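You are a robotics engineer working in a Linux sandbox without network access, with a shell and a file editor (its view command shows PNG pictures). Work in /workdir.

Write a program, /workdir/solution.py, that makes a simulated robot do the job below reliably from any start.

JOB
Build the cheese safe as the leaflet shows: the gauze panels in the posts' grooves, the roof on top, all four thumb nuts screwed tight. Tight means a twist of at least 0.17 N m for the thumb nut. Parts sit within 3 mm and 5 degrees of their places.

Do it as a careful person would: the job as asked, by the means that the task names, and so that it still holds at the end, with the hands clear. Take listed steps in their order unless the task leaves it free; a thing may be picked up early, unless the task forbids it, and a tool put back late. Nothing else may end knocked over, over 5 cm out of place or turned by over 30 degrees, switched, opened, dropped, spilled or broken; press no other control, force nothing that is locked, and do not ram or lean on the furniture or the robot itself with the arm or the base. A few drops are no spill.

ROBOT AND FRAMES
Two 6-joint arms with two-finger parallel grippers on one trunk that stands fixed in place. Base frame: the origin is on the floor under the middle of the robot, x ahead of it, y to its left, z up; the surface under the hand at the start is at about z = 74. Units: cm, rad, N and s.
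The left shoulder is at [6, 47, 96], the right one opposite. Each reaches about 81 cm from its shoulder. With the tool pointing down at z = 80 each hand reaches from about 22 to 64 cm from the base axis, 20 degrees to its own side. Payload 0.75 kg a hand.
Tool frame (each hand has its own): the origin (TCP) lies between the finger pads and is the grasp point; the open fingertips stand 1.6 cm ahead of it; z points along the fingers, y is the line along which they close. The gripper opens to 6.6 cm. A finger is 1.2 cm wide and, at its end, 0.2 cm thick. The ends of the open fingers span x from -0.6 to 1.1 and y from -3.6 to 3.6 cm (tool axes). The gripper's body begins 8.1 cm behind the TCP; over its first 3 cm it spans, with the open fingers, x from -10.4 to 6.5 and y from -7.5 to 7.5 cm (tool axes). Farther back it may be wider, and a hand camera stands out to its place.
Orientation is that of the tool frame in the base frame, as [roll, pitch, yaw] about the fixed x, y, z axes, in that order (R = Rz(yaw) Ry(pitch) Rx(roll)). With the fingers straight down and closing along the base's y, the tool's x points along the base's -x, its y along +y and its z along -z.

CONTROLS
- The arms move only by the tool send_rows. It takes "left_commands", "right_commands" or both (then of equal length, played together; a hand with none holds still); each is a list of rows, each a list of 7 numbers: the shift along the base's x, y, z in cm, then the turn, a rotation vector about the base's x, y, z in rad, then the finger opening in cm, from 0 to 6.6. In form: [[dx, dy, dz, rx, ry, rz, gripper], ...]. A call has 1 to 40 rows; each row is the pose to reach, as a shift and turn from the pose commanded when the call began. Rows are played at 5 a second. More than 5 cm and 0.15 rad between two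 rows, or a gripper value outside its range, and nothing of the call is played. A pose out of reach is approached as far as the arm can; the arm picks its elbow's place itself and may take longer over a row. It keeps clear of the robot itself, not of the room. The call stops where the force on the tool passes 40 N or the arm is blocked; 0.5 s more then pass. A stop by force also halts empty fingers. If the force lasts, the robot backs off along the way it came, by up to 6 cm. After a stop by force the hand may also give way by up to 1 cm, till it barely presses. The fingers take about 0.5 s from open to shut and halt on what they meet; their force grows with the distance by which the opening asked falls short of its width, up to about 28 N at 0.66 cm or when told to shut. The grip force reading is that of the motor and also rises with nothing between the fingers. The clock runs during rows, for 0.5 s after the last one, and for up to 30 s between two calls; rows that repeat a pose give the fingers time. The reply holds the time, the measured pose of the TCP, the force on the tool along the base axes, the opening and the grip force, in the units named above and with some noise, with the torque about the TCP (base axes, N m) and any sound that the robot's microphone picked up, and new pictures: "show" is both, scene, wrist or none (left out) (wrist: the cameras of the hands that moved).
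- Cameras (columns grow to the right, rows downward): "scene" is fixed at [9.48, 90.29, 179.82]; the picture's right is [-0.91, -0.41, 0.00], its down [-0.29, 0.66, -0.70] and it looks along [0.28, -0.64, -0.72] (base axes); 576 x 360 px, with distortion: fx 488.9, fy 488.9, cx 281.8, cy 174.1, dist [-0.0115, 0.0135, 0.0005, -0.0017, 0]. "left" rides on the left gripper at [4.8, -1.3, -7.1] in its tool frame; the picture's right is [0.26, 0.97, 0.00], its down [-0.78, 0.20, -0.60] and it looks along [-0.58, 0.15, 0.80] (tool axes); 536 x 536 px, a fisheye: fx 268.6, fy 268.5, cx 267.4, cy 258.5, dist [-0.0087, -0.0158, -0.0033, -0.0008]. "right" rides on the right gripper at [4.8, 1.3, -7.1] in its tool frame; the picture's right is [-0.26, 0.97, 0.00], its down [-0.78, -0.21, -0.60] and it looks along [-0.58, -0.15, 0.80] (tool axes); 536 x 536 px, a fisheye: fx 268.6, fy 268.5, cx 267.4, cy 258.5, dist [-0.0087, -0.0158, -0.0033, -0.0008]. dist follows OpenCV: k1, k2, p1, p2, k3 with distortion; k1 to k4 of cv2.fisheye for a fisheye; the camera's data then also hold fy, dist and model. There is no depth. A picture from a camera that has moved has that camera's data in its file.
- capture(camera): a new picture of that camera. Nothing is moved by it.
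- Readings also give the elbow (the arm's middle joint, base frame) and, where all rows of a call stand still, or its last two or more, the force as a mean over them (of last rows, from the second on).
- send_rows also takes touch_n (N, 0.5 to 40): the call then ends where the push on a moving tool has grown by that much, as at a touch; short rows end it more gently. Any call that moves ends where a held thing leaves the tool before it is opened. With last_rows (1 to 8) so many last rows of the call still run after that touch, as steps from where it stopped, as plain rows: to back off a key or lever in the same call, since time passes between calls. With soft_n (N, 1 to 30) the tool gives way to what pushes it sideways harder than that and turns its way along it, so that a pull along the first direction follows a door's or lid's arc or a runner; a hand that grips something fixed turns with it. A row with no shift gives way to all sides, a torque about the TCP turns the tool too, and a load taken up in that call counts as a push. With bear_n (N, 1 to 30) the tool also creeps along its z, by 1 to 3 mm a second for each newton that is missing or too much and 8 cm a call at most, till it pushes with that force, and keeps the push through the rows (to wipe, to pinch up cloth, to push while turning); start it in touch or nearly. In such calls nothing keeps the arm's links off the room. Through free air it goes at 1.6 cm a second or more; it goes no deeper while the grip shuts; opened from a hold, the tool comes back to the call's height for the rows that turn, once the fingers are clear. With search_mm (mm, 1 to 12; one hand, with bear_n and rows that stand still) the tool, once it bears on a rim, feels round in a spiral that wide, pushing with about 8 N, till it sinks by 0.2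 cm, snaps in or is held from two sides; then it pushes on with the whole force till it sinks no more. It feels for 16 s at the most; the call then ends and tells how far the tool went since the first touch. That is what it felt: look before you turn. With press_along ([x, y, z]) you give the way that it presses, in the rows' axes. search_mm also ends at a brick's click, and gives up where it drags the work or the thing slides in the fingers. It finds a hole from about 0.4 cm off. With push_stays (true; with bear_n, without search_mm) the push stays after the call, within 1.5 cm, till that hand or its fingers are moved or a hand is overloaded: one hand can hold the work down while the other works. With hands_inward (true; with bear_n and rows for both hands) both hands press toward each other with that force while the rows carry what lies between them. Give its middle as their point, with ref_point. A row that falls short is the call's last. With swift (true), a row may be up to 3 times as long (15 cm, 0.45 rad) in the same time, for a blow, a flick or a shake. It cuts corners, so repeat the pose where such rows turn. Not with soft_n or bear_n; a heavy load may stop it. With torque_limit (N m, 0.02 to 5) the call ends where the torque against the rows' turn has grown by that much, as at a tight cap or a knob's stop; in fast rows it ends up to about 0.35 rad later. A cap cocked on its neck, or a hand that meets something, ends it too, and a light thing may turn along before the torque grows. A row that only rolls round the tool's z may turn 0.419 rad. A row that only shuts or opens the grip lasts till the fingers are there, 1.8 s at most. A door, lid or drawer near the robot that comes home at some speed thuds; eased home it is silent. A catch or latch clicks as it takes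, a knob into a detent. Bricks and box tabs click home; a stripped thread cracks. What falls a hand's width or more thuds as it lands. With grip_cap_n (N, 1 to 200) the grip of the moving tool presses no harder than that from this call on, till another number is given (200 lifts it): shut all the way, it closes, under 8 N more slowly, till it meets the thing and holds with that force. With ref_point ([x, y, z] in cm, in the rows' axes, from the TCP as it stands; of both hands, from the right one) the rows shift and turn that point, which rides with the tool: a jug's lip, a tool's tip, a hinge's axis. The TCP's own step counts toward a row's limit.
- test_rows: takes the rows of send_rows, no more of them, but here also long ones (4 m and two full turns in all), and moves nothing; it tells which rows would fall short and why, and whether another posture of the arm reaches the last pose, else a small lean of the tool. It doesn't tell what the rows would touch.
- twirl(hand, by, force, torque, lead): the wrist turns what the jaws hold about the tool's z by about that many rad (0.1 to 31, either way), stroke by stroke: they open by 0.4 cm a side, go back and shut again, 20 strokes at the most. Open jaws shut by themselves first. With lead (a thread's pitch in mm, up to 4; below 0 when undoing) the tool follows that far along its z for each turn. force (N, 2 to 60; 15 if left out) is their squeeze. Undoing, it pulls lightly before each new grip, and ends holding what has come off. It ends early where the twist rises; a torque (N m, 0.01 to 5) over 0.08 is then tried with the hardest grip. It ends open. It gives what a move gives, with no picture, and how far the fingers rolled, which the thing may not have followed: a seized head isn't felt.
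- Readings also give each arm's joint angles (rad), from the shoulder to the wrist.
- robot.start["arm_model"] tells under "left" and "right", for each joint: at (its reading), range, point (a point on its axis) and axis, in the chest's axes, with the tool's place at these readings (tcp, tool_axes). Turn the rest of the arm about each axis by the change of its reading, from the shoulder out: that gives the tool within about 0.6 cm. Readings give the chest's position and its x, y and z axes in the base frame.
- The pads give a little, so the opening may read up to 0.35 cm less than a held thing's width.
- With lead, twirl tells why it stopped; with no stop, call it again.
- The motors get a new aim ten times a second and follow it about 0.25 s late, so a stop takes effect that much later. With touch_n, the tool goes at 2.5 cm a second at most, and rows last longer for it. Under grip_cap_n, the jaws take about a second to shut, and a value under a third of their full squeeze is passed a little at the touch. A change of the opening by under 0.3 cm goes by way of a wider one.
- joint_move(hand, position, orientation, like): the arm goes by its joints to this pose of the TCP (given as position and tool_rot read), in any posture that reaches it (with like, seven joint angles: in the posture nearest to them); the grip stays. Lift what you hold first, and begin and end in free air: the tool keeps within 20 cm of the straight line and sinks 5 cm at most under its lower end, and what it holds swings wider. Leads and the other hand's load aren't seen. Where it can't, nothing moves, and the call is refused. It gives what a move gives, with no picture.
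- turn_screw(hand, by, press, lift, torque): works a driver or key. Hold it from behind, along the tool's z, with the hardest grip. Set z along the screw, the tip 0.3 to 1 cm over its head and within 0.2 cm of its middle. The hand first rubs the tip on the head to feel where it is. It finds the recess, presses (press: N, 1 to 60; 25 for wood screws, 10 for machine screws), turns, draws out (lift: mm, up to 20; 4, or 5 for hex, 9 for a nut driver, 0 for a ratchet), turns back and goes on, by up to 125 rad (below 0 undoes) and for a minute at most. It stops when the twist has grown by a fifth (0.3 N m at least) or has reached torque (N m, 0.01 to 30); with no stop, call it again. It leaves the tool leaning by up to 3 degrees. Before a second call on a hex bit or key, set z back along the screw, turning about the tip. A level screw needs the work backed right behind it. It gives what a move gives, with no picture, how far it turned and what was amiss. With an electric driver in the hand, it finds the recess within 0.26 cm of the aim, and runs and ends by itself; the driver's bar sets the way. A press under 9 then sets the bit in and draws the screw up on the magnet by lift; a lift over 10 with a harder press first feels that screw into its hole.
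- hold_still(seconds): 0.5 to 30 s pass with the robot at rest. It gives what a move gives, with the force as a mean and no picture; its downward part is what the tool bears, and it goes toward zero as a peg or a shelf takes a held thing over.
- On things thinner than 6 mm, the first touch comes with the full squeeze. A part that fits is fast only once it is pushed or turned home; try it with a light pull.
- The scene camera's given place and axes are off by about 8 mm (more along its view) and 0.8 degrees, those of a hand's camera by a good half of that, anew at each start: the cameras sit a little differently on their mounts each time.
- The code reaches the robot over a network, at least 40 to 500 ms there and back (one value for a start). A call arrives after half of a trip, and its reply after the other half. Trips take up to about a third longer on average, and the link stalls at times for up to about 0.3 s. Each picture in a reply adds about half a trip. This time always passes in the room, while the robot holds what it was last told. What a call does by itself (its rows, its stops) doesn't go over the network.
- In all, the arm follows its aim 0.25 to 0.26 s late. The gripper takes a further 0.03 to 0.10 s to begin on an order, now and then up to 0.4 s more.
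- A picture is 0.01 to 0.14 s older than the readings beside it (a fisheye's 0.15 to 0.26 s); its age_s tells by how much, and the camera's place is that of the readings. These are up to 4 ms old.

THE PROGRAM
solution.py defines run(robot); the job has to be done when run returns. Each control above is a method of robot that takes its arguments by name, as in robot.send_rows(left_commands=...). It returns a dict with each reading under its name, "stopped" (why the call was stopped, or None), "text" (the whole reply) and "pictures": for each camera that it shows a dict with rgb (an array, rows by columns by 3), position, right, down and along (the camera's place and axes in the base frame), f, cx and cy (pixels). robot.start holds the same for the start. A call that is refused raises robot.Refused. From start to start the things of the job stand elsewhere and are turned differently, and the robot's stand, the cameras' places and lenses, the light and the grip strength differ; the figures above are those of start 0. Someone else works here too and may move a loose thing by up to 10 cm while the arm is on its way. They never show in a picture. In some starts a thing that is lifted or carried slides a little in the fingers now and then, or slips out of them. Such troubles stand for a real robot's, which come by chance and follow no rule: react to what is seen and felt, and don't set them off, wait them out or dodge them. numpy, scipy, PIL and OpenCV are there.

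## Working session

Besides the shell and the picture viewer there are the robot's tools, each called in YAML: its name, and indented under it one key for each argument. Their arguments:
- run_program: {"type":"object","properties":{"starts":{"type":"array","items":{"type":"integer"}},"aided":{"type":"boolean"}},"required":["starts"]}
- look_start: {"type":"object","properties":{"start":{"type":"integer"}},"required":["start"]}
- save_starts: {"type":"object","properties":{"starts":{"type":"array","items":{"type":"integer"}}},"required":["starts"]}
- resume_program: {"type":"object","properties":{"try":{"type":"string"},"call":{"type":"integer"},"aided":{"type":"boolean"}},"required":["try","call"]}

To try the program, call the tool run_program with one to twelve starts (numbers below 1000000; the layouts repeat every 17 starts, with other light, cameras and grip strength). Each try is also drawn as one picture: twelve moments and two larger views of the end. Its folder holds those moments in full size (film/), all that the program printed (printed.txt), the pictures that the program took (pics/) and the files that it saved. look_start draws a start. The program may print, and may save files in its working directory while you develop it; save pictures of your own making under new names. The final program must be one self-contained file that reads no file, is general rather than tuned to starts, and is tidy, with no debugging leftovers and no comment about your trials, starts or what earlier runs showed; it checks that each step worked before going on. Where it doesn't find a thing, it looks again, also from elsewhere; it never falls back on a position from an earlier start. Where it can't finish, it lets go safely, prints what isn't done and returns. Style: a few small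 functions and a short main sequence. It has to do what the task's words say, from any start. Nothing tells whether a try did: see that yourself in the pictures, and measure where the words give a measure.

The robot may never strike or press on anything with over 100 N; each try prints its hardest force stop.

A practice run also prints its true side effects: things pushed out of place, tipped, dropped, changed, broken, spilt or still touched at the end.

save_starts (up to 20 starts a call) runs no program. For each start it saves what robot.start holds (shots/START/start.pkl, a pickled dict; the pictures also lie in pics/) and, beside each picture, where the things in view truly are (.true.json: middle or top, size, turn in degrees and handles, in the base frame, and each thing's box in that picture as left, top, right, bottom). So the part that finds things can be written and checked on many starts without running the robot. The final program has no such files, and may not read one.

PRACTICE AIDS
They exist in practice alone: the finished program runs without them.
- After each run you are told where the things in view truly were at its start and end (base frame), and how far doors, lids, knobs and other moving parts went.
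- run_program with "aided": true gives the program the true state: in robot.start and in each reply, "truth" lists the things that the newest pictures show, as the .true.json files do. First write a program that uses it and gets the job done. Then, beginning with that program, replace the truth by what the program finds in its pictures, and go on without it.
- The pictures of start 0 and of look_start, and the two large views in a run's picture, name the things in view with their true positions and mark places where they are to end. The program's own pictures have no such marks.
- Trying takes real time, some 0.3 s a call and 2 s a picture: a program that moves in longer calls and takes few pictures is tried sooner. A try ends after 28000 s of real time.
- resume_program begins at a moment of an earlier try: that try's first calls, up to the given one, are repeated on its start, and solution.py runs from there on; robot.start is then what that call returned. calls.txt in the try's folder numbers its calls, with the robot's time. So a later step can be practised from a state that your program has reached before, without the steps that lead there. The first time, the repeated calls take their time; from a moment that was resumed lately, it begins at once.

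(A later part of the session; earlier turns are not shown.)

```bash
cd /workdir; ls; ls dev; wc -l dev/{kin,shapes,vis,find,arm,bench,job}.py
```

```text
__pycache__
build.sh
dev
dry.sh
final.sh
old
pics
runs
shots
solution.py
start0
tr.sh
ts.sh
arm.py
bench.py
devhead.py
dry.py
dry9.py
e1.py
e2.py
e3.py
e4.py
ed.py
exp10.py
exp11.py
exp2.py
exp3.py
exp4.py
exp5.py
exp6.py
exp7.py
exp7h.py
exp8.py
exp9.py
exp9h.py
exphead.py
fallcases.pkl
find.py
h1.py
h2.py
head.txt
job.py
kin.py
mksurvey.py
mont.py
nutcases.pkl
nutstat.py
raw.py
shapes.py
survey
t1.py
t10.py
t11.py
t12.py
t13.py
t14.py
t15.py
t16.py
t17.py
t18.py
t19.py
t2.pkl
t2.py
t20.py
t21.py
t22.py
t3.py
t30.py
t31.py
t32.py
t33.py
t34.py
t35.py
t36.py
t37.py
t38.py
t39.py
t4.py
t40.py
t5.pkl
t5.py
t6.py
t7.py
t8.py
t9.py
util.py
vis.py
vis0.py
x1.py
x2.py
x3.py
x4.py
x5.py
x6.py
x6h.py
x7.py
x8.py
x9.py
  108 dev/kin.py
   71 dev/shapes.py
  303 dev/vis.py
  158 dev/find.py
  183 dev/arm.py
  197 dev/bench.py
  595 dev/job.py
 1615 total
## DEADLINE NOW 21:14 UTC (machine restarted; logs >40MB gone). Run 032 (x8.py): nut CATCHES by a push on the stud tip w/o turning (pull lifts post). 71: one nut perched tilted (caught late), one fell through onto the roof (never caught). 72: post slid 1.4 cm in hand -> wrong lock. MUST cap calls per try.
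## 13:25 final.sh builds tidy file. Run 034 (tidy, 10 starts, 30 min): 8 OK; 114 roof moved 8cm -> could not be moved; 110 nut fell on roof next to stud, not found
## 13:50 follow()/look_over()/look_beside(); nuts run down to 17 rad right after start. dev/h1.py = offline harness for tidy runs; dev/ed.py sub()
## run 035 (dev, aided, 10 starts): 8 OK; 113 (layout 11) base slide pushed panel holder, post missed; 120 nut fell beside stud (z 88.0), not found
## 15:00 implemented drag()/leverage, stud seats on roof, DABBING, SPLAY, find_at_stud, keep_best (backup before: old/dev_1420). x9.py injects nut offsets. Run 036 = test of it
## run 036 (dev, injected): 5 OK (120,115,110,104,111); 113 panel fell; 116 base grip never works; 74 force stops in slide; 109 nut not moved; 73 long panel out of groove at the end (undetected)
```

```bash
cd /workdir; cat dev/job.py
```

```text
# ---------------------------------------------------------------- choosing grips

def obstacles(bench, place, *but):
    """Points on the edges of the things round a place."""
    eye = place + (0, 0, 100)
    points = np.concatenate([np.r_[b.outline(eye, 0.02)[0], apply(b.T, b.points)] for b in bench.things(*but)])
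    return points[np.linalg.norm(points - place, axis=1) < 24]


def clearance(T, opening, points):
    """About how near the hand at T comes to the points."""
    x, y, z = apply(inv(T), points).T
    body = np.max([np.abs(x + 1.95) - 8.45, np.abs(y) - 7.5, z + 8.1], 0)
    camera = np.max([np.abs(x - 5) - 2, np.abs(y) - 3.5, z + 5.8], 0)
    fingers = np.max([np.abs(x - 0.2) - 1.1 + 0.3 * z, np.abs(y) - opening / 2 - 0.9 + 0.45 * z, z - 1.6], 0)
    return np.min([body, camera, fingers + 0.5], initial=9)


def effort(arm, T, lift, opening, points):
    """The cost of working at T and of lifting straight up from there; over 100 where it cannot be done."""
    cost = arm.strain(T)
    if cost < 100:
        room = clearance(T, opening, points)
        cost += arm.strain(raised(T, lift)) + 20 * (1 + T[2, 2]) + 100 * (room < 0.3) + 10 * max(0, 1.5 - room)
    return cost


def ways_to_hold(bench, part, T, depth, more=np.zeros((0, 3))):
    """For each arm and grip, the least effort of handling the part at T, and the turn of the part that gives it."""
    points = np.r_[obstacles(bench, T[:3, 3], part), more]
    turns = [pose(R=rot_z(2 * PI * k / part.turns)) for k in range(part.turns)]
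    costs = np.array([[[effort(arm, T @ turn @ grip, depth + 1, part.opening, points) for turn in turns]
                       for grip in part.grips] for arm in bench.arms])
    return costs.min(2), np.array(turns)[costs.argmin(2)]


def route(bench, part, goals, stages=(), upright=False):
    """The cheapest way to a goal, with a new grip at a stage where needed: its cost, and the first leg's
    arm, grip on the part, seat, and grip on the seat."""
    def ways(seat):
        return ways_to_hold(bench, part, seat.T, seat.depth)

    here, turn = ways_to_hold(bench, part, part.T, part.seat.depth)
    legs = [(seat, *ways(seat)) for seat in goals]
    for _, costs, _ in legs if upright else ():
        costs[:, 1:] += 100
    last = np.min([costs for _, costs, _ in legs], 0)
    if upright and part.leans():
        legs = []
    if not legs or (here + last).min() > 25:
        legs += [(seat, costs + 15 + (costs + last).min(), turns) for seat in stages for costs, turns in [ways(seat)]]
    seat, costs, turns = min(legs, key=lambda leg: (here + leg[1]).min())
    a, g = np.unravel_index((here + costs).argmin(), here.shape)
    return (here + costs).min(), bench.arms[a], turn[a, g] @ part.grips[g], seat, turns[a, g] @ inv(turn[a, g])


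# ---------------------------------------------------------------- picking and putting

# A panel's shift along its side, how far its first and its second end are outside their grooves, and its height.
LATCHING = ((-0.95, 0.3, 2.2, 1.5), (-0.95, 0.3, 2.2, -0.8), (0, 0.3, 2.1, -0.8), (0, -0.35, 1.9, -0.8), (1.0, 0.1, 1.9, -0.8),
            (1.0, 0, 0.3, -0.8), (0, 0, 0.3, -0.8), (0, -0.1, -0.4, -0.8), (0, 0.35, 0.35, -1.0), (0, 0, 0, -2.5))
# A stud has play in its hole and is hidden by the nut, so the nut dabs round the middle before it is pushed on there.
DABBING = [(0, 0, 3.6), (0, 0, 0.7)] + [(*spot, z) for spot in ((0.17, 0), (-0.08, 0.15), (-0.08, -0.15)) for z in (0.3, -0.45, 0.3)]
DABBING += [(0, 0, 0.3), (0, 0, -0.75)]
PAST_THREAD, SPLAY = -0.42, 0.13
RETRIES = ((0, 0), (0, 0), (0, 0), (0.1, 0.1), (-0.1, -0.1), (0.1, -0.1), (-0.1, 0.1), (0, 0))


def look_over(bench, arm, body):
    """Find a body again from high above, or else from all round."""
    bench.rise_over(arm, body.T[:3, 3])
    if not bench.sees(arm, body):
        if body in bench.nuts:
            body.lose()
        body.root.found = False
        bench.survey()
    if not body.root.found:
        raise Failure('the %s is lost' % body.root.name)


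def approach(bench, arm, body, grip, opening):
    """Hover over a grip and look. True if the body shows there; else it is looked for and False returned."""
    before = body.T @ grip
    bench.travel(arm, arm.column(before, before[2, 3] + 5)[-1], opening=opening, look=True)
    if bench.sees(arm, body) and apart(before, body.T @ grip, 5) < 1.6:
        return True
    note('say', 'MOVED', body.name, untwist(inv(before) @ body.T @ grip))  # DEV
    look_over(bench, arm, body)
    return False


def pick(bench, arm, part, grip):
    """Grip a part. False if it is not in the fingers then."""
    if not approach(bench, arm, part, grip, part.opening) or part.seat in bench.studs:
        return False
    arm.move(*arm.line(part.T @ grip), speed=0.5)
    arm.grip(0)
    note('say', 'pick', part.name, arm.hand, untwist(inv(part.T @ grip) @ arm.tool.T), arm.gap)  # DEV
    part.root.doubt(NUDGED)
    if abs(arm.gap - part.width) > 0.25:
        arm.grip(part.opening)
        look_over(bench, arm, part)
        return False
    shift = untwist(inv(arm.tool.T) @ part.T @ grip) * (1, 0, 1, 0, 1, 0)
    part.seat = Seat(part.parent, part.state, part.seat.depth)
    part.put(arm.tool.T @ twist(shift) @ inv(grip), arm.tool, sigmas(0.15, 0.1, 0.02, 0.03))
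    arm.held = part
    lift = part.seat.depth + 1
    arm.move(*arm.line(raised(arm.tool.T, lift)), speed=0.4)
    return True


def entry(bench, part, seat):
    """Poses in the seat's frame that lead a part in. A panel sinks between the posts at a slant; then each end in turn
    tips its post back a little and sweeps across it, so that the groove drops over the edge."""
    if seat in bench.studs:
        return [pose(place) for place in DABBING]
    if seat not in bench.grooves:
        return [pose((0, 0, seat.depth + z)) for z in (1.6, 0.7, -0.9 if seat.depth else -0.15)]
    return [pose((x, -(first + second) / 2, seat.depth + z), rot_z((second - first) / np.ptp(part.points[:, 0])))
            for x, first, second, z in LATCHING]


def post_lean(bench, arm, groove):
    """How far the tops of the posts beside a panel are out of place, as the other hand sees them."""
    posts = sorted(bench.posts, key=lambda post: abs(flat(post.T) - flat(groove.T)))[:2]
    for post in posts:
        post.doubt(sigmas(0, 0, 0.05, 0.02))
    bench.look(bench.watch(arm, groove.T[:3, 3]), bench.base)
    lean = max(np.hypot(*apply(inv(post.seat.T) @ post.T, (0, 0, POST_HEIGHT))[:2]) for post in posts)
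    note('say', 'post lean', lean, ['%.2f/%d' % (p.score, p.count) for p in posts])  # DEV
    for post in posts:
        post.put(post.seat.T, bench.base, SEATED)
    return lean


def lower(bench, arm, seat, turn):
    """Line the held part up over its seat, see that it enters, and push it home."""
    part, steps, on_stud = arm.held, entry(bench, arm.held, seat), seat in bench.studs

    def goal(step):
        return seat.T @ step @ turn @ inv(part.state) @ pose((SPLAY * on_stud, 0, 0))

    def observe(slid, turned, in_doubt=False):
        part.loosen(slid, turned)
        shown = bench.look(arm, seat.parent)[1]
        if part is bench.roof or in_doubt and part in bench.posts:
            part.loosen(0.1 * in_doubt, 0.05 * in_doubt)
            shown += bench.look(bench.watch(arm, seat.T[:3, 3]), seat.parent)[1]
        note('say', 'at', part.name, untwist(inv(seat.T) @ part.T @ inv(turn)), part.height(seat), 'in hand', inv(part.state)[:3, 3], 'lean %.0f' % np.degrees(np.arccos(-part.state[2, 2])), '%.2f' % part.score, arm.gap, arm.reply[arm.hand + '_contact_force'])  # DEV
        note('truth', arm, part)  # DEV
        return not seat.parent or seat.parent.root in shown

    def sinks(path, speed, halts=False):
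        arm.move(*map(goal, path), speed=speed, free=False, look=True, halts=halts)
        observe(0.05, 0.06)
        return part.height(seat) < max(path[-1][2, 3] + 0.55, 0.35) and part.off(seat) < (0.45 if on_stud else 1)

    def enters(shift, doubt):
        if seat in bench.grooves:
            return sinks([shift @ step for step in steps], 0.4, True) and post_lean(bench, arm, seat) < doubt
        return sinks([shift @ step for step in steps], 0.15, on_stud) and (not on_stud or part.height(seat) > PAST_THREAD)

    for attempt, (x, y) in enumerate(RETRIES):
        if part.off(seat) > 3:
            bench.travel(arm, arm.nearest(goal(steps[0]), REACH - 0.5), look=True)
        else:
            arm.move(raised(arm.tool.T, (seat.T @ steps[0] - part.T)[2, 3]), goal(steps[0]), speed=0.5, look=True, halts=True)
        if not observe(0.25, 0.04, attempt > 0) and not attempt:
            look_over(bench, arm, seat.parent)
        elif part.off(seat) < 3:
            if enters(pose((x, y, 0)), 0.27 + 0.08 * attempt):
                if not seat.depth or sinks([pose((0, 0, z)) for z in np.linspace(steps[-1][2, 3], -0.35, 5)[1:]], 0.35):
                    return
            steps = [step for step in steps if not on_stud or step[2, 3] < 1]
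        if seat.parent:
            seat.parent.root.doubt(NUDGED)
    raise Misfit('the %s does not go into its place' % part.name)


def draw_back(bench, arm, part):
    """Rise from a part that has been let go of, and tell whether it shows."""
    part.root.doubt(NUDGED)
    for _ in range(2):
        arm.move(*arm.column(arm.tool.T, arm.tool.T[2, 3] + 6), speed=0.6, look=True)
        bench.look(arm, part)
        note('say', 'placed', untwist(inv(part.seat.T) @ part.T), part.score, part.count)  # DEV
        note('truth', arm, part)  # DEV
        if part.score > (0.4 if part.seat in bench.studs else 0.17):
            return True
    return False


def release(bench, arm, seat, turn):
    """Let go of the held part in its seat, and see that it is there."""
    part, arm.held = arm.held, None
    arm.grip(part.opening)
    part.put(seat.T @ turn, seat.parent, SEATED if seat.depth else SET_DOWN)
    part.seat = seat
    if not draw_back(bench, arm, part):
        raise Slipped('the %s is not where it was put' % part.name)


def goes_in(bench, arm, seat, turn):
    """Lower the held part into its seat. If it will not go, put it back for a new grip and give False."""
    try:
        lower(bench, arm, seat, turn)
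        return True
    except Misfit:
        note('say', 'MISFIT')  # DEV
        lower(bench, arm, arm.held.seat, np.eye(4))
        release(bench, arm, arm.held.seat, np.eye(4))
        return False


def retrieve(bench, arm, part, seats):
    """Find a part that has fallen: at one of the seats, or lying about."""
    part.lose()
    bench.rise_over(arm, part.T[:3, 3])
    arm.grip(OPEN)
    view = bench.look(arm)[0]
    for seat in [seat for seat in seats if part.off(seat) < 4 and seat not in bench.studs]:
        part.put(raised(seat.T, min(seat.depth / 2, 0.8)), seat.parent, sigmas(0.5, 0.7, 0.05, 0.06) if seat.depth else ASTRAY)
        if lock(view, [part], 0.45) and (seat.depth or part.off(seat) < 0.9):
            part.seat = seat
            return
        part.lose()
    bench.scan(arm)
    bench.survey()
    if not part.found:
        raise Failure('the %s fell and cannot be found' % part.name)


def bring(bench, part, goals, stages=(), upright=False, finish=release):
    """Move a part to one of the goals, and finish there."""
    for _ in range(9):
        cost, arm, grip, seat, turn = route(bench, part, goals, stages, upright)
        note('say', 'route', part.name, cost, arm.hand, 'lean', np.degrees(np.arccos(-grip[2, 2])), seat.T[:3, 3], seat in goals)  # DEV
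        if cost > 100:
            raise Failure('the %s cannot be reached' % part.name)
        try:
            if pick(bench, arm, part, grip) and goes_in(bench, arm, seat, turn):
                (finish if seat in goals else release)(bench, arm, seat, turn)
                if part.seat in goals:
                    return
        except Slipped:
            note('say', 'SLIPPED')  # DEV
            retrieve(bench, arm, part, (part.seat, Seat(seat.parent, seat.state @ turn, seat.depth) if seat.depth else seat))
        if part.seat in bench.studs:
            return
    raise Failure('the %s could not be moved' % part.name)


# ---------------------------------------------------------------- sliding the base to where the arms can build on it

WALL_OPENING, WALL_PRIED, DRAG_RADIUS = 2.5, 1.7, 7.3


def cells(places):
    """The map's cells at places given as x + iy."""
    return tuple(np.clip(np.round((part - GRID[0, 0, k]) / CELL).astype(int), 0, GRID.shape[k] - 1)
                 for k, part in enumerate((places.real, places.imag)))


def room_round(bodies):
    """For each cell, about how far it is from the bodies."""
    points = np.dstack([GRID, np.full(GRID.shape[:2], TABLE_Z + 0.4)])
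    return np.min([b.gap(points) for b in bodies], 0)


def front_edge(bench):
    """Where the table begins, but never close to the robot's stand."""
    x, band = GRID[:, 0, 0], bench.bare[:, np.abs(GRID[0, :, 1] - 5) < 35]
    beyond = (x < 40) & (8 * (band > 0).sum(1) < (band < 0).sum(1))
    return np.max(x[beyond] + CELL, initial=21)


def overreach(hand, place, z, along=0, lean=0.0):
    """The cost of the stretch for work at a place, with the tool leaning either way along a line."""
    radius = np.min([abs(place + s * along * HAND * np.sin(lean) - complex(*shoulder(hand)[:2])) for s in (-1, 1)], 0)
    stretch = np.hypot(radius, z + HAND * np.cos(lean) - shoulder(hand)[2])
    return np.maximum(stretch - 55, 0) ** 2 + 30 * np.maximum(stretch - 58, 0) ** 2


def from_base(points, place, turn):
    """How far points lie from the base if it stands at that place and turn."""
    p = (points - place) / turn
    return np.hypot(np.maximum(abs(p.real) - 10.7, 0), np.maximum(abs(p.imag) - 8.7, 0))


def choose_site(bench):
    """The best pose for the base that it can be slid to, what is gained by that, and the nuts that are in the way."""
    start, yaw = flat(bench.base.T), heading(bench.base.T)
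    x, y, angle = np.reshape(np.meshgrid(np.arange(-24, 9), np.arange(-15, 25), np.radians(np.arange(-90, 91, 10))), (3, -1, 1))
    place, turn = start + x + 1j * y, np.exp(1j * (yaw + angle))
    corners = CORNERS @ (1, 1j)
    sides = np.roll(corners, -1) - corners
    studs = np.min([overreach(hand, place + turn * corners, 90.5) for hand in SIDE], 0)
    panels = overreach('left', place + turn * (corners + sides / 2), 96.5, turn * sides / abs(sides), 0.2)
    roof = np.min([overreach('right', place, 91.5, turn, lean) + 25 * lean for lean in (0.35, 0.52, 0.7)], 0)
    edge = front_edge(bench)
    cost = (studs + panels).sum(1) + roof[:, 0] + np.maximum(edge + 3.5 - (place + turn * corners).real.min(1), 0) ** 2 / 2
    cost += 0.05 * np.hypot(x, y)[:, 0] + abs(angle[:, 0])
    rim = (corners[:, None] + sides[:, None] * np.arange(8) / 8).ravel()
    rim = rim.real * 10.7 / 8.5 + 1j * rim.imag * 8.7 / 6.5
    room, outer = room_round(bench.large[1:]), (start + np.exp(1j * yaw) * rim).real.max()
    nuts = [nut for nut in bench.nuts if nut.found]
    in_way = np.zeros((len(place), len(nuts)), bool)
    for share in np.linspace(0.3, 1, 8):
        at, by = start + share * (place - start), np.exp(1j * (yaw + share ** 2 * angle))
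        least = room[cells(at + by * rim)].min(1)
        cost += 3 * np.maximum(1 + share - least, 0) ** 2 + 100 * (least < 0.1) + np.maximum((at + by * rim).real.max(1) - outer, 0) ** 2 / 2
        cost += 300 * np.maximum(edge + 0.3 - (at + by * corners).real.min(1), 0) ** 2
        in_way |= from_base(np.array([flat(nut.T) for nut in nuts]), at, by) < (2 if share < 1 else 4.5)
    best = (cost + 6 * in_way.sum(1)).argmin()
    stay = (abs(x) + abs(y) + abs(angle)).argmin()
    note('say', 'site', place[best], np.degrees(yaw + angle[best]), cost[best], cost[stay], 'edge', front_edge(bench), studs[best], panels[best])  # DEV
    site = pose((place[best, 0].real, place[best, 0].imag, bench.base.T[2, 3]), rot_z(yaw + angle[best, 0]))
    return site, cost[stay] - cost[best], [nut for nut, near in zip(nuts, in_way[best]) if near]


def free_spots(bench, near, site, count=15):
    """Seats on bare table, clear of the things and of the base's site, nearest first."""
    places = GRID @ (1, 1j)
    free = cv2.erode((bench.bare > 0).astype(np.uint8), np.ones((13, 13))) & (room_round(bench.large) > 5) & (room_round(bench.nuts) > 5)
    free &= (from_base(places, flat(site), np.exp(1j * heading(site))) > 11) & (places.real > front_edge(bench) + 6)
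    spots = sorted(places[::10, ::10][free[::10, ::10] > 0], key=lambda p: abs(p - flat(near.T)))
    return [Seat(None, pose((p.real, p.imag, TABLE_Z))) for p in spots[:count]]


def on_way(start, end, share):
    """A pose on the base's way: it moves off first and turns later."""
    return pose(start[:3, 3] + share * (end - start)[:3, 3], rot_z(heading(start) + share ** 2 * heading(end @ inv(start))))


def leverage(start, end, place):
    """The torque that a hand at a place on the base needs for a step, as a lever on the base's friction."""
    x, y, *_, angle = untwist(inv(start) @ end)
    return abs(DRAG_RADIUS ** 2 * angle - place[0] * y + place[1] * x) / np.linalg.norm((x, y, DRAG_RADIUS * angle))


def wall_grip(bench, site):
    """The arm and the grip on the thin wall beside a socket that get the base farthest on its way, and how far."""
    shares, options = np.linspace(0, 1, 13), []
    stops, points = [on_way(bench.base.T, site, share) for share in shares], obstacles(bench, bench.base.T[:3, 3], bench.base)
    for corner, out in ((corner, np.sign(corner) * axis) for corner in CORNERS for axis in np.eye(2)):
        for grip in grips(0, np.degrees(np.arctan2(out[1], out[0])) + np.array([-90, 90]), (0, 10), back=0.26, up=0.77):
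            grip = pose(np.r_[corner + 1.52 * out, 0]) @ grip
            prying = np.cumsum([max(leverage(a, b, grip[:3, 3]) - 7, 0) ** 2 / 12 for a, b in zip(stops, stops[1:])])
            for arm in bench.arms:
                costs = prying + np.maximum.accumulate([effort(arm, T @ grip, 1.5, WALL_OPENING, points) for T in stops])[1:]
                costs += 100 * np.cumsum(np.abs(np.diff([arm.angles(T @ grip)[5] for T in stops])) > 2)
                options += [(cost + 80 * (1 - share), arm, grip, T) for cost, share, T in zip(costs[2:], shares[3:], stops[3:])]
    cost, arm, grip, end = min(options, key=lambda option: option[0])
    note('say', 'slide', cost, np.linalg.norm(end - site), arm.hand, grip[:3, 3])  # DEV
    if cost > 100:
        raise Failure('the base cannot be reached')
    return arm, grip, end


def drag(bench, arm, end):
    """Lead the pinched base to a pose, leg by leg, for as long as it is seen to follow the hand."""
    base, goal = bench.base, raised(arm.tool.T, 0.15)
    for stop in [on_way(base.T, end, share) for share in np.linspace(0, 1, 2 + int(apart(base.T, end, 14) / 5))[1:]] + [end] * 2:
        start, hold = base.T, inv(base.T) @ arm.tool.T
        poses = [T @ inv(start) @ goal for T in between(start, stop, 4)]
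        if apart(start, end, 14) < 0.8 or arm.strain(poses[-1]) > 100 or arm.gap > WALL_PRIED:
            return
        goal = poses[-1]
        arm.move(*poses, speed=0.5, free=False, look=True)
        T = arm.tool.T @ inv(hold)
        base.put(pose(np.r_[T[:2, 3], start[2, 3]], rot_z(heading(T))), None, ASTRAY / 2)
        base.doubt(sigmas(0, 0, 0, 0.07), about=hold)
        if not bench.sees(arm, base) or arm.stopped or apart(arm.tool.T, goal, 0) > 1.2:
            note('say', 'BLOCKED')  # DEV
            return
        note('say', 'slid', untwist(inv(stop) @ T), untwist(inv(stop) @ base.T), arm.gap, arm.reply[arm.hand + '_contact_force'])  # DEV


def slide(bench, site):
    """Pinch the base at a socket and slide it toward the site."""
    base = bench.base
    arm, grip, end = wall_grip(bench, site)
    if not approach(bench, arm, base, grip, WALL_OPENING):
        return
    arm.move(*arm.line(raised(base.T @ grip, 1.5)), base.T @ grip, speed=0.3, free=False)
    note('say', 'in', untwist(inv(base.T @ grip) @ arm.tool.T))  # DEV
    if (arm.tool.T - base.T @ grip)[2, 3] < 0.35:
        arm.grip(0)
        drag(bench, arm, end)
        arm.ease()
        arm.grip(WALL_OPENING)
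        base.doubt(ASTRAY)
    arm.move(*arm.line(raised(arm.tool.T, 2)), speed=0.6)
    look_over(bench, arm, base)


def hemmed_in(bench, nut, site):
    """Whether the finished safe would keep the hands from a nut."""
    safe = apply(site, np.mgrid[-10.7:10.7:12j, -8.7:8.7:10j, 0:11:7j].reshape(3, -1).T)
    return ways_to_hold(bench, nut, nut.T, 0, safe)[0].min() > ways_to_hold(bench, nut, nut.T, 0)[0].min() + 30


def place_base(bench):
    """Slide the base within reach if it is not, and take the nuts out of its way."""
    if len(bench.vacant(bench.sockets)) < 4:  # DEV
        return  # DEV
    worth = 4
    for _ in range(12):
        site, gain, in_way = choose_site(bench)
        if gain <= worth:
            site, in_way = bench.base.T, []
        in_way += [nut for nut in bench.nuts if nut.found and hemmed_in(bench, nut, site)]
        if in_way:
            bring(bench, in_way[0], free_spots(bench, in_way[0], site))
        elif gain > worth:
            slide(bench, site)
            worth *= 2
        else:
            return
    raise Failure('the base could not be brought within reach')


# ---------------------------------------------------------------- the leaflet's steps

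ROLL, WELL_ON, FREE_RUN, PITCH, OFF_CENTRE = 2.85, 14, 32.7, 0.1, pose((-0.15, 0, 0))
TIGHT, WRIST_FRICTION, SEATING, FULL_TWIST = 0.17, 0.12, 0.2, 0.41


def find_parts(bench):
    bench.survey(6)
    if any(not body.found for body in bench.large):
        raise Failure('some things are not to be seen: ' + ', '.join(body.name for body in bench.missing()))


def set_posts(bench):
    for socket in bench.vacant(bench.sockets):
        stages = [Seat(bench.base, s.state @ pose(R=rot_z(k * PI / 2)), s.depth)
                  for s in bench.vacant(bench.sockets) if s is not socket for k in range(4)]
        post = min((p for p in bench.posts if p.seat not in bench.sockets), key=lambda p: route(bench, p, [socket], stages[-4:])[0])
        bring(bench, post, [socket], stages)
        note('state', bench)  # DEV


def set_panels(bench):
    for groove in bench.vacant(bench.grooves):
        long = abs(groove.state[1, 3]) > 1
        bring(bench, next(p for p in bench.panels if p.seat not in bench.grooves and (p.points.max(0)[0] > 7) == long), [groove])
        note('state', bench)  # DEV


def set_roof(bench):
    if bench.vacant([bench.crown]):
        bring(bench, bench.roof, [bench.crown])


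def rolled(start, angle):
    """Commands that only roll the hand, clockwise as seen from above for a positive angle."""
    return [start @ pose(R=rot_z(a)) for a in np.linspace(0, angle, int(abs(angle) / 0.41) + 2)]


def stroke(arm, nut, angle):
    """Turn the gripped nut on, with a light push if it is far, and give the torque that this takes at the end."""
    before, push = arm.roll, np.interp(nut.turned, (0, WELL_ON + 3), (0.8, 0.25))
    aims = rolled(raised(arm.neutral(), -push), angle) if angle > 0.4 else [arm.aim @ pose(R=rot_z(angle))] * 2
    arm.send(aims)
    nut.turned += arm.roll - before
    note('nut', 'stroke %.2f' % nut.turned, arm, nut)  # DEV
    return arm.reply[arm.hand + '_wrist_torque'][2]


def regrip(arm, nut, T, roll):
    """Open, come back to the pose T with the hand at another roll, and shut with the nut toward the middle of the pads."""
    q = np.r_[arm.angles(T)[:5], arm.joints.q[5]]
    aims = [arm.neutral()] * 3 + rolled(fk(arm.hand, q + np.mean(arm.play(q), 0)), roll - arm.roll)
    aims += [aims[-1] @ OFF_CENTRE] * 2
    arm.send(aims, [0] + [nut.opening] * (len(aims) - 2) + [0])
    note('nut', 'regrip', arm, nut)  # DEV


def turn_on(arm, nut):
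    """Turn the nut as far as one grip goes: fast while it must run free, then step by step. Gives the torque it bore."""
    torques, borne = [0.0], 0.0
    while borne < FULL_TWIST and arm.roll < ROLL - 0.15 and len(torques) < 40:
        if torques[-1] < borne - 0.07 > 0.15 or sum(t > SEATING for t in torques) > 9 or abs(arm.gap - nut.width) > 0.3:
            break
        angle = 0.07 if max(torques) > SEATING else max(min(FREE_RUN - nut.turned, ROLL - arm.roll), 0.15)
        torques.append(stroke(arm, nut, angle))
        borne = max(borne, np.mean(torques[-2:]))
    return borne


def screw_down(arm, nut, T, limit):
    """Screw a nut down till it bears well over the twist asked for, or has turned past a limit. Where the pads slip
    on its knurls, they grip anew a little farther on. Gives the highest torque that was read."""
    level, seated = T[2, 3], []
    for _ in range(14):
        borne = turn_on(arm, nut)
        seated += [borne] if borne > SEATING else []
        if borne >= FULL_TWIST or len(seated) == 4 or nut.turned > limit or abs(arm.gap - nut.width) > 0.3:
            break
        regrip(arm, nut, T, arm.roll + 0.3 if borne > SEATING and arm.roll < ROLL - 1 else -ROLL)
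        T = raised(T, 0.6 * (level - arm.tool.T[2, 3]))
    note('say', 'TWIST', seated, nut.turned)  # DEV
    return max(seated, default=0)


def start_nut(bench, arm, seat, turn):
    """Turn the nut that has been set on its stud into the thread."""
    arm.held.turned = 0.0
    stroke(arm, arm.held, ROLL - arm.roll)
    release(bench, arm, seat, raised(turn, -0.1))


def work_nut(bench, stud, tight):
    """Screw the nut on a stud part of the way down, or tight, and give the twist that it bore."""
    nut = next(nut for nut in bench.nuts if nut.seat is stud)
    costs, turns = ways_to_hold(bench, nut, nut.T, 0)
    a = costs[:, 0].argmin()
    arm, grip = bench.arms[a], turns[a, 0] @ nut.grips[0]
    if not approach(bench, arm, nut, grip, nut.opening) or nut.seat is not stud:
        return 0.0
    T = pose(np.r_[nut.T[:2, 3], bench.crown.T[2, 3] + ROOF_THICKNESS + 1.9], (nut.T @ grip)[:3, :3])
    arm.move(*arm.line(T @ OFF_CENTRE), speed=0.5)
    arm.grip(0)
    borne = screw_down(arm, nut, T, max(nut.turned, FREE_RUN) + 6 if tight else WELL_ON) - WRIST_FRICTION
    if abs(arm.gap - nut.width) > 0.3 and borne <= TIGHT:
        arm.grip(nut.opening)
        retrieve(bench, arm, nut, [])
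    else:
        nut.put(raised(stud.T, max(-0.05 - nut.turned * PITCH / 2 / PI, ROOF_THICKNESS - STUD_HEIGHT)), bench.roof, SET_DOWN)
        arm.grip(nut.opening)
        draw_back(bench, arm, nut)
    return borne


def start_nuts(bench):
    """Set a nut on each bare stud and turn it well on."""
    bench.survey()
    if bench.missing():
        raise Failure('a thumb nut is not to be seen')
    stages = [Seat(bench.roof, pose((x, y, ROOF_THICKNESS))) for x in (-3.5, 3.5) for y in (-5.5, 5.5)]
    for _ in range(9):
        if not bench.vacant(bench.studs):
            return
        stud = bench.vacant(bench.studs)[0]
        nut = min((n for n in bench.nuts if n.seat not in bench.studs), key=lambda n: n.off(stud))
        bring(bench, nut, [stud], stages, upright=True, finish=start_nut)
        work_nut(bench, nut.seat, tight=False)
        note('state', bench)  # DEV
    raise Failure('a thumb nut does not stay on its stud')


def set_nuts(bench):
    """Start all four nuts, then tighten them crosswise."""
    for stud in bench.studs[::2] + bench.studs[1::2]:
        for margin in (0.08, 0.06, 0.03, 0, 0):
            start_nuts(bench)
            borne = work_nut(bench, stud, tight=True)
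            if borne > TIGHT + margin:
                print('A thumb nut is tight, with a twist of about %.2f N m.' % borne)
                break
        else:
            raise Failure('a thumb nut does not come tight')


def let_go(bench):
    """Put back what a hand still holds, or else set it down where it is, and take both hands away."""
    for arm in sorted(bench.arms, key=lambda arm: not arm.held):
        try:
            if arm.held:
                lower(bench, arm, arm.held.seat, np.eye(4))
        except Failure:
            if arm.held:
                arm.move(*arm.line(raised(arm.tool.T, TABLE_Z - arm.held.T[2, 3])), speed=0.3, free=False, touch_n=15)
        if arm.held or arm.opening < 2:
            arm.held = None
            arm.grip(4)
        bench.park(arm)


def main(robot):
    bench = Bench(robot)
    steps = [('finding the parts', find_parts), ('placing the base', place_base), ('the posts', set_posts), ('the panels', set_panels),
             ('the roof', set_roof), ('the thumb nuts', set_nuts)]
    if note('resume', bench):  # DEV
        steps.pop(0)  # DEV
    try:
        while steps:
            steps[0][1](bench)
            steps.pop(0)
            note('state', bench)  # DEV
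    except (Failure, robot.Refused) as reason:
        print('Stopped, as %s. Not done: %s.' % (reason, ', '.join(name for name, _ in steps)))
    let_go(bench)
```

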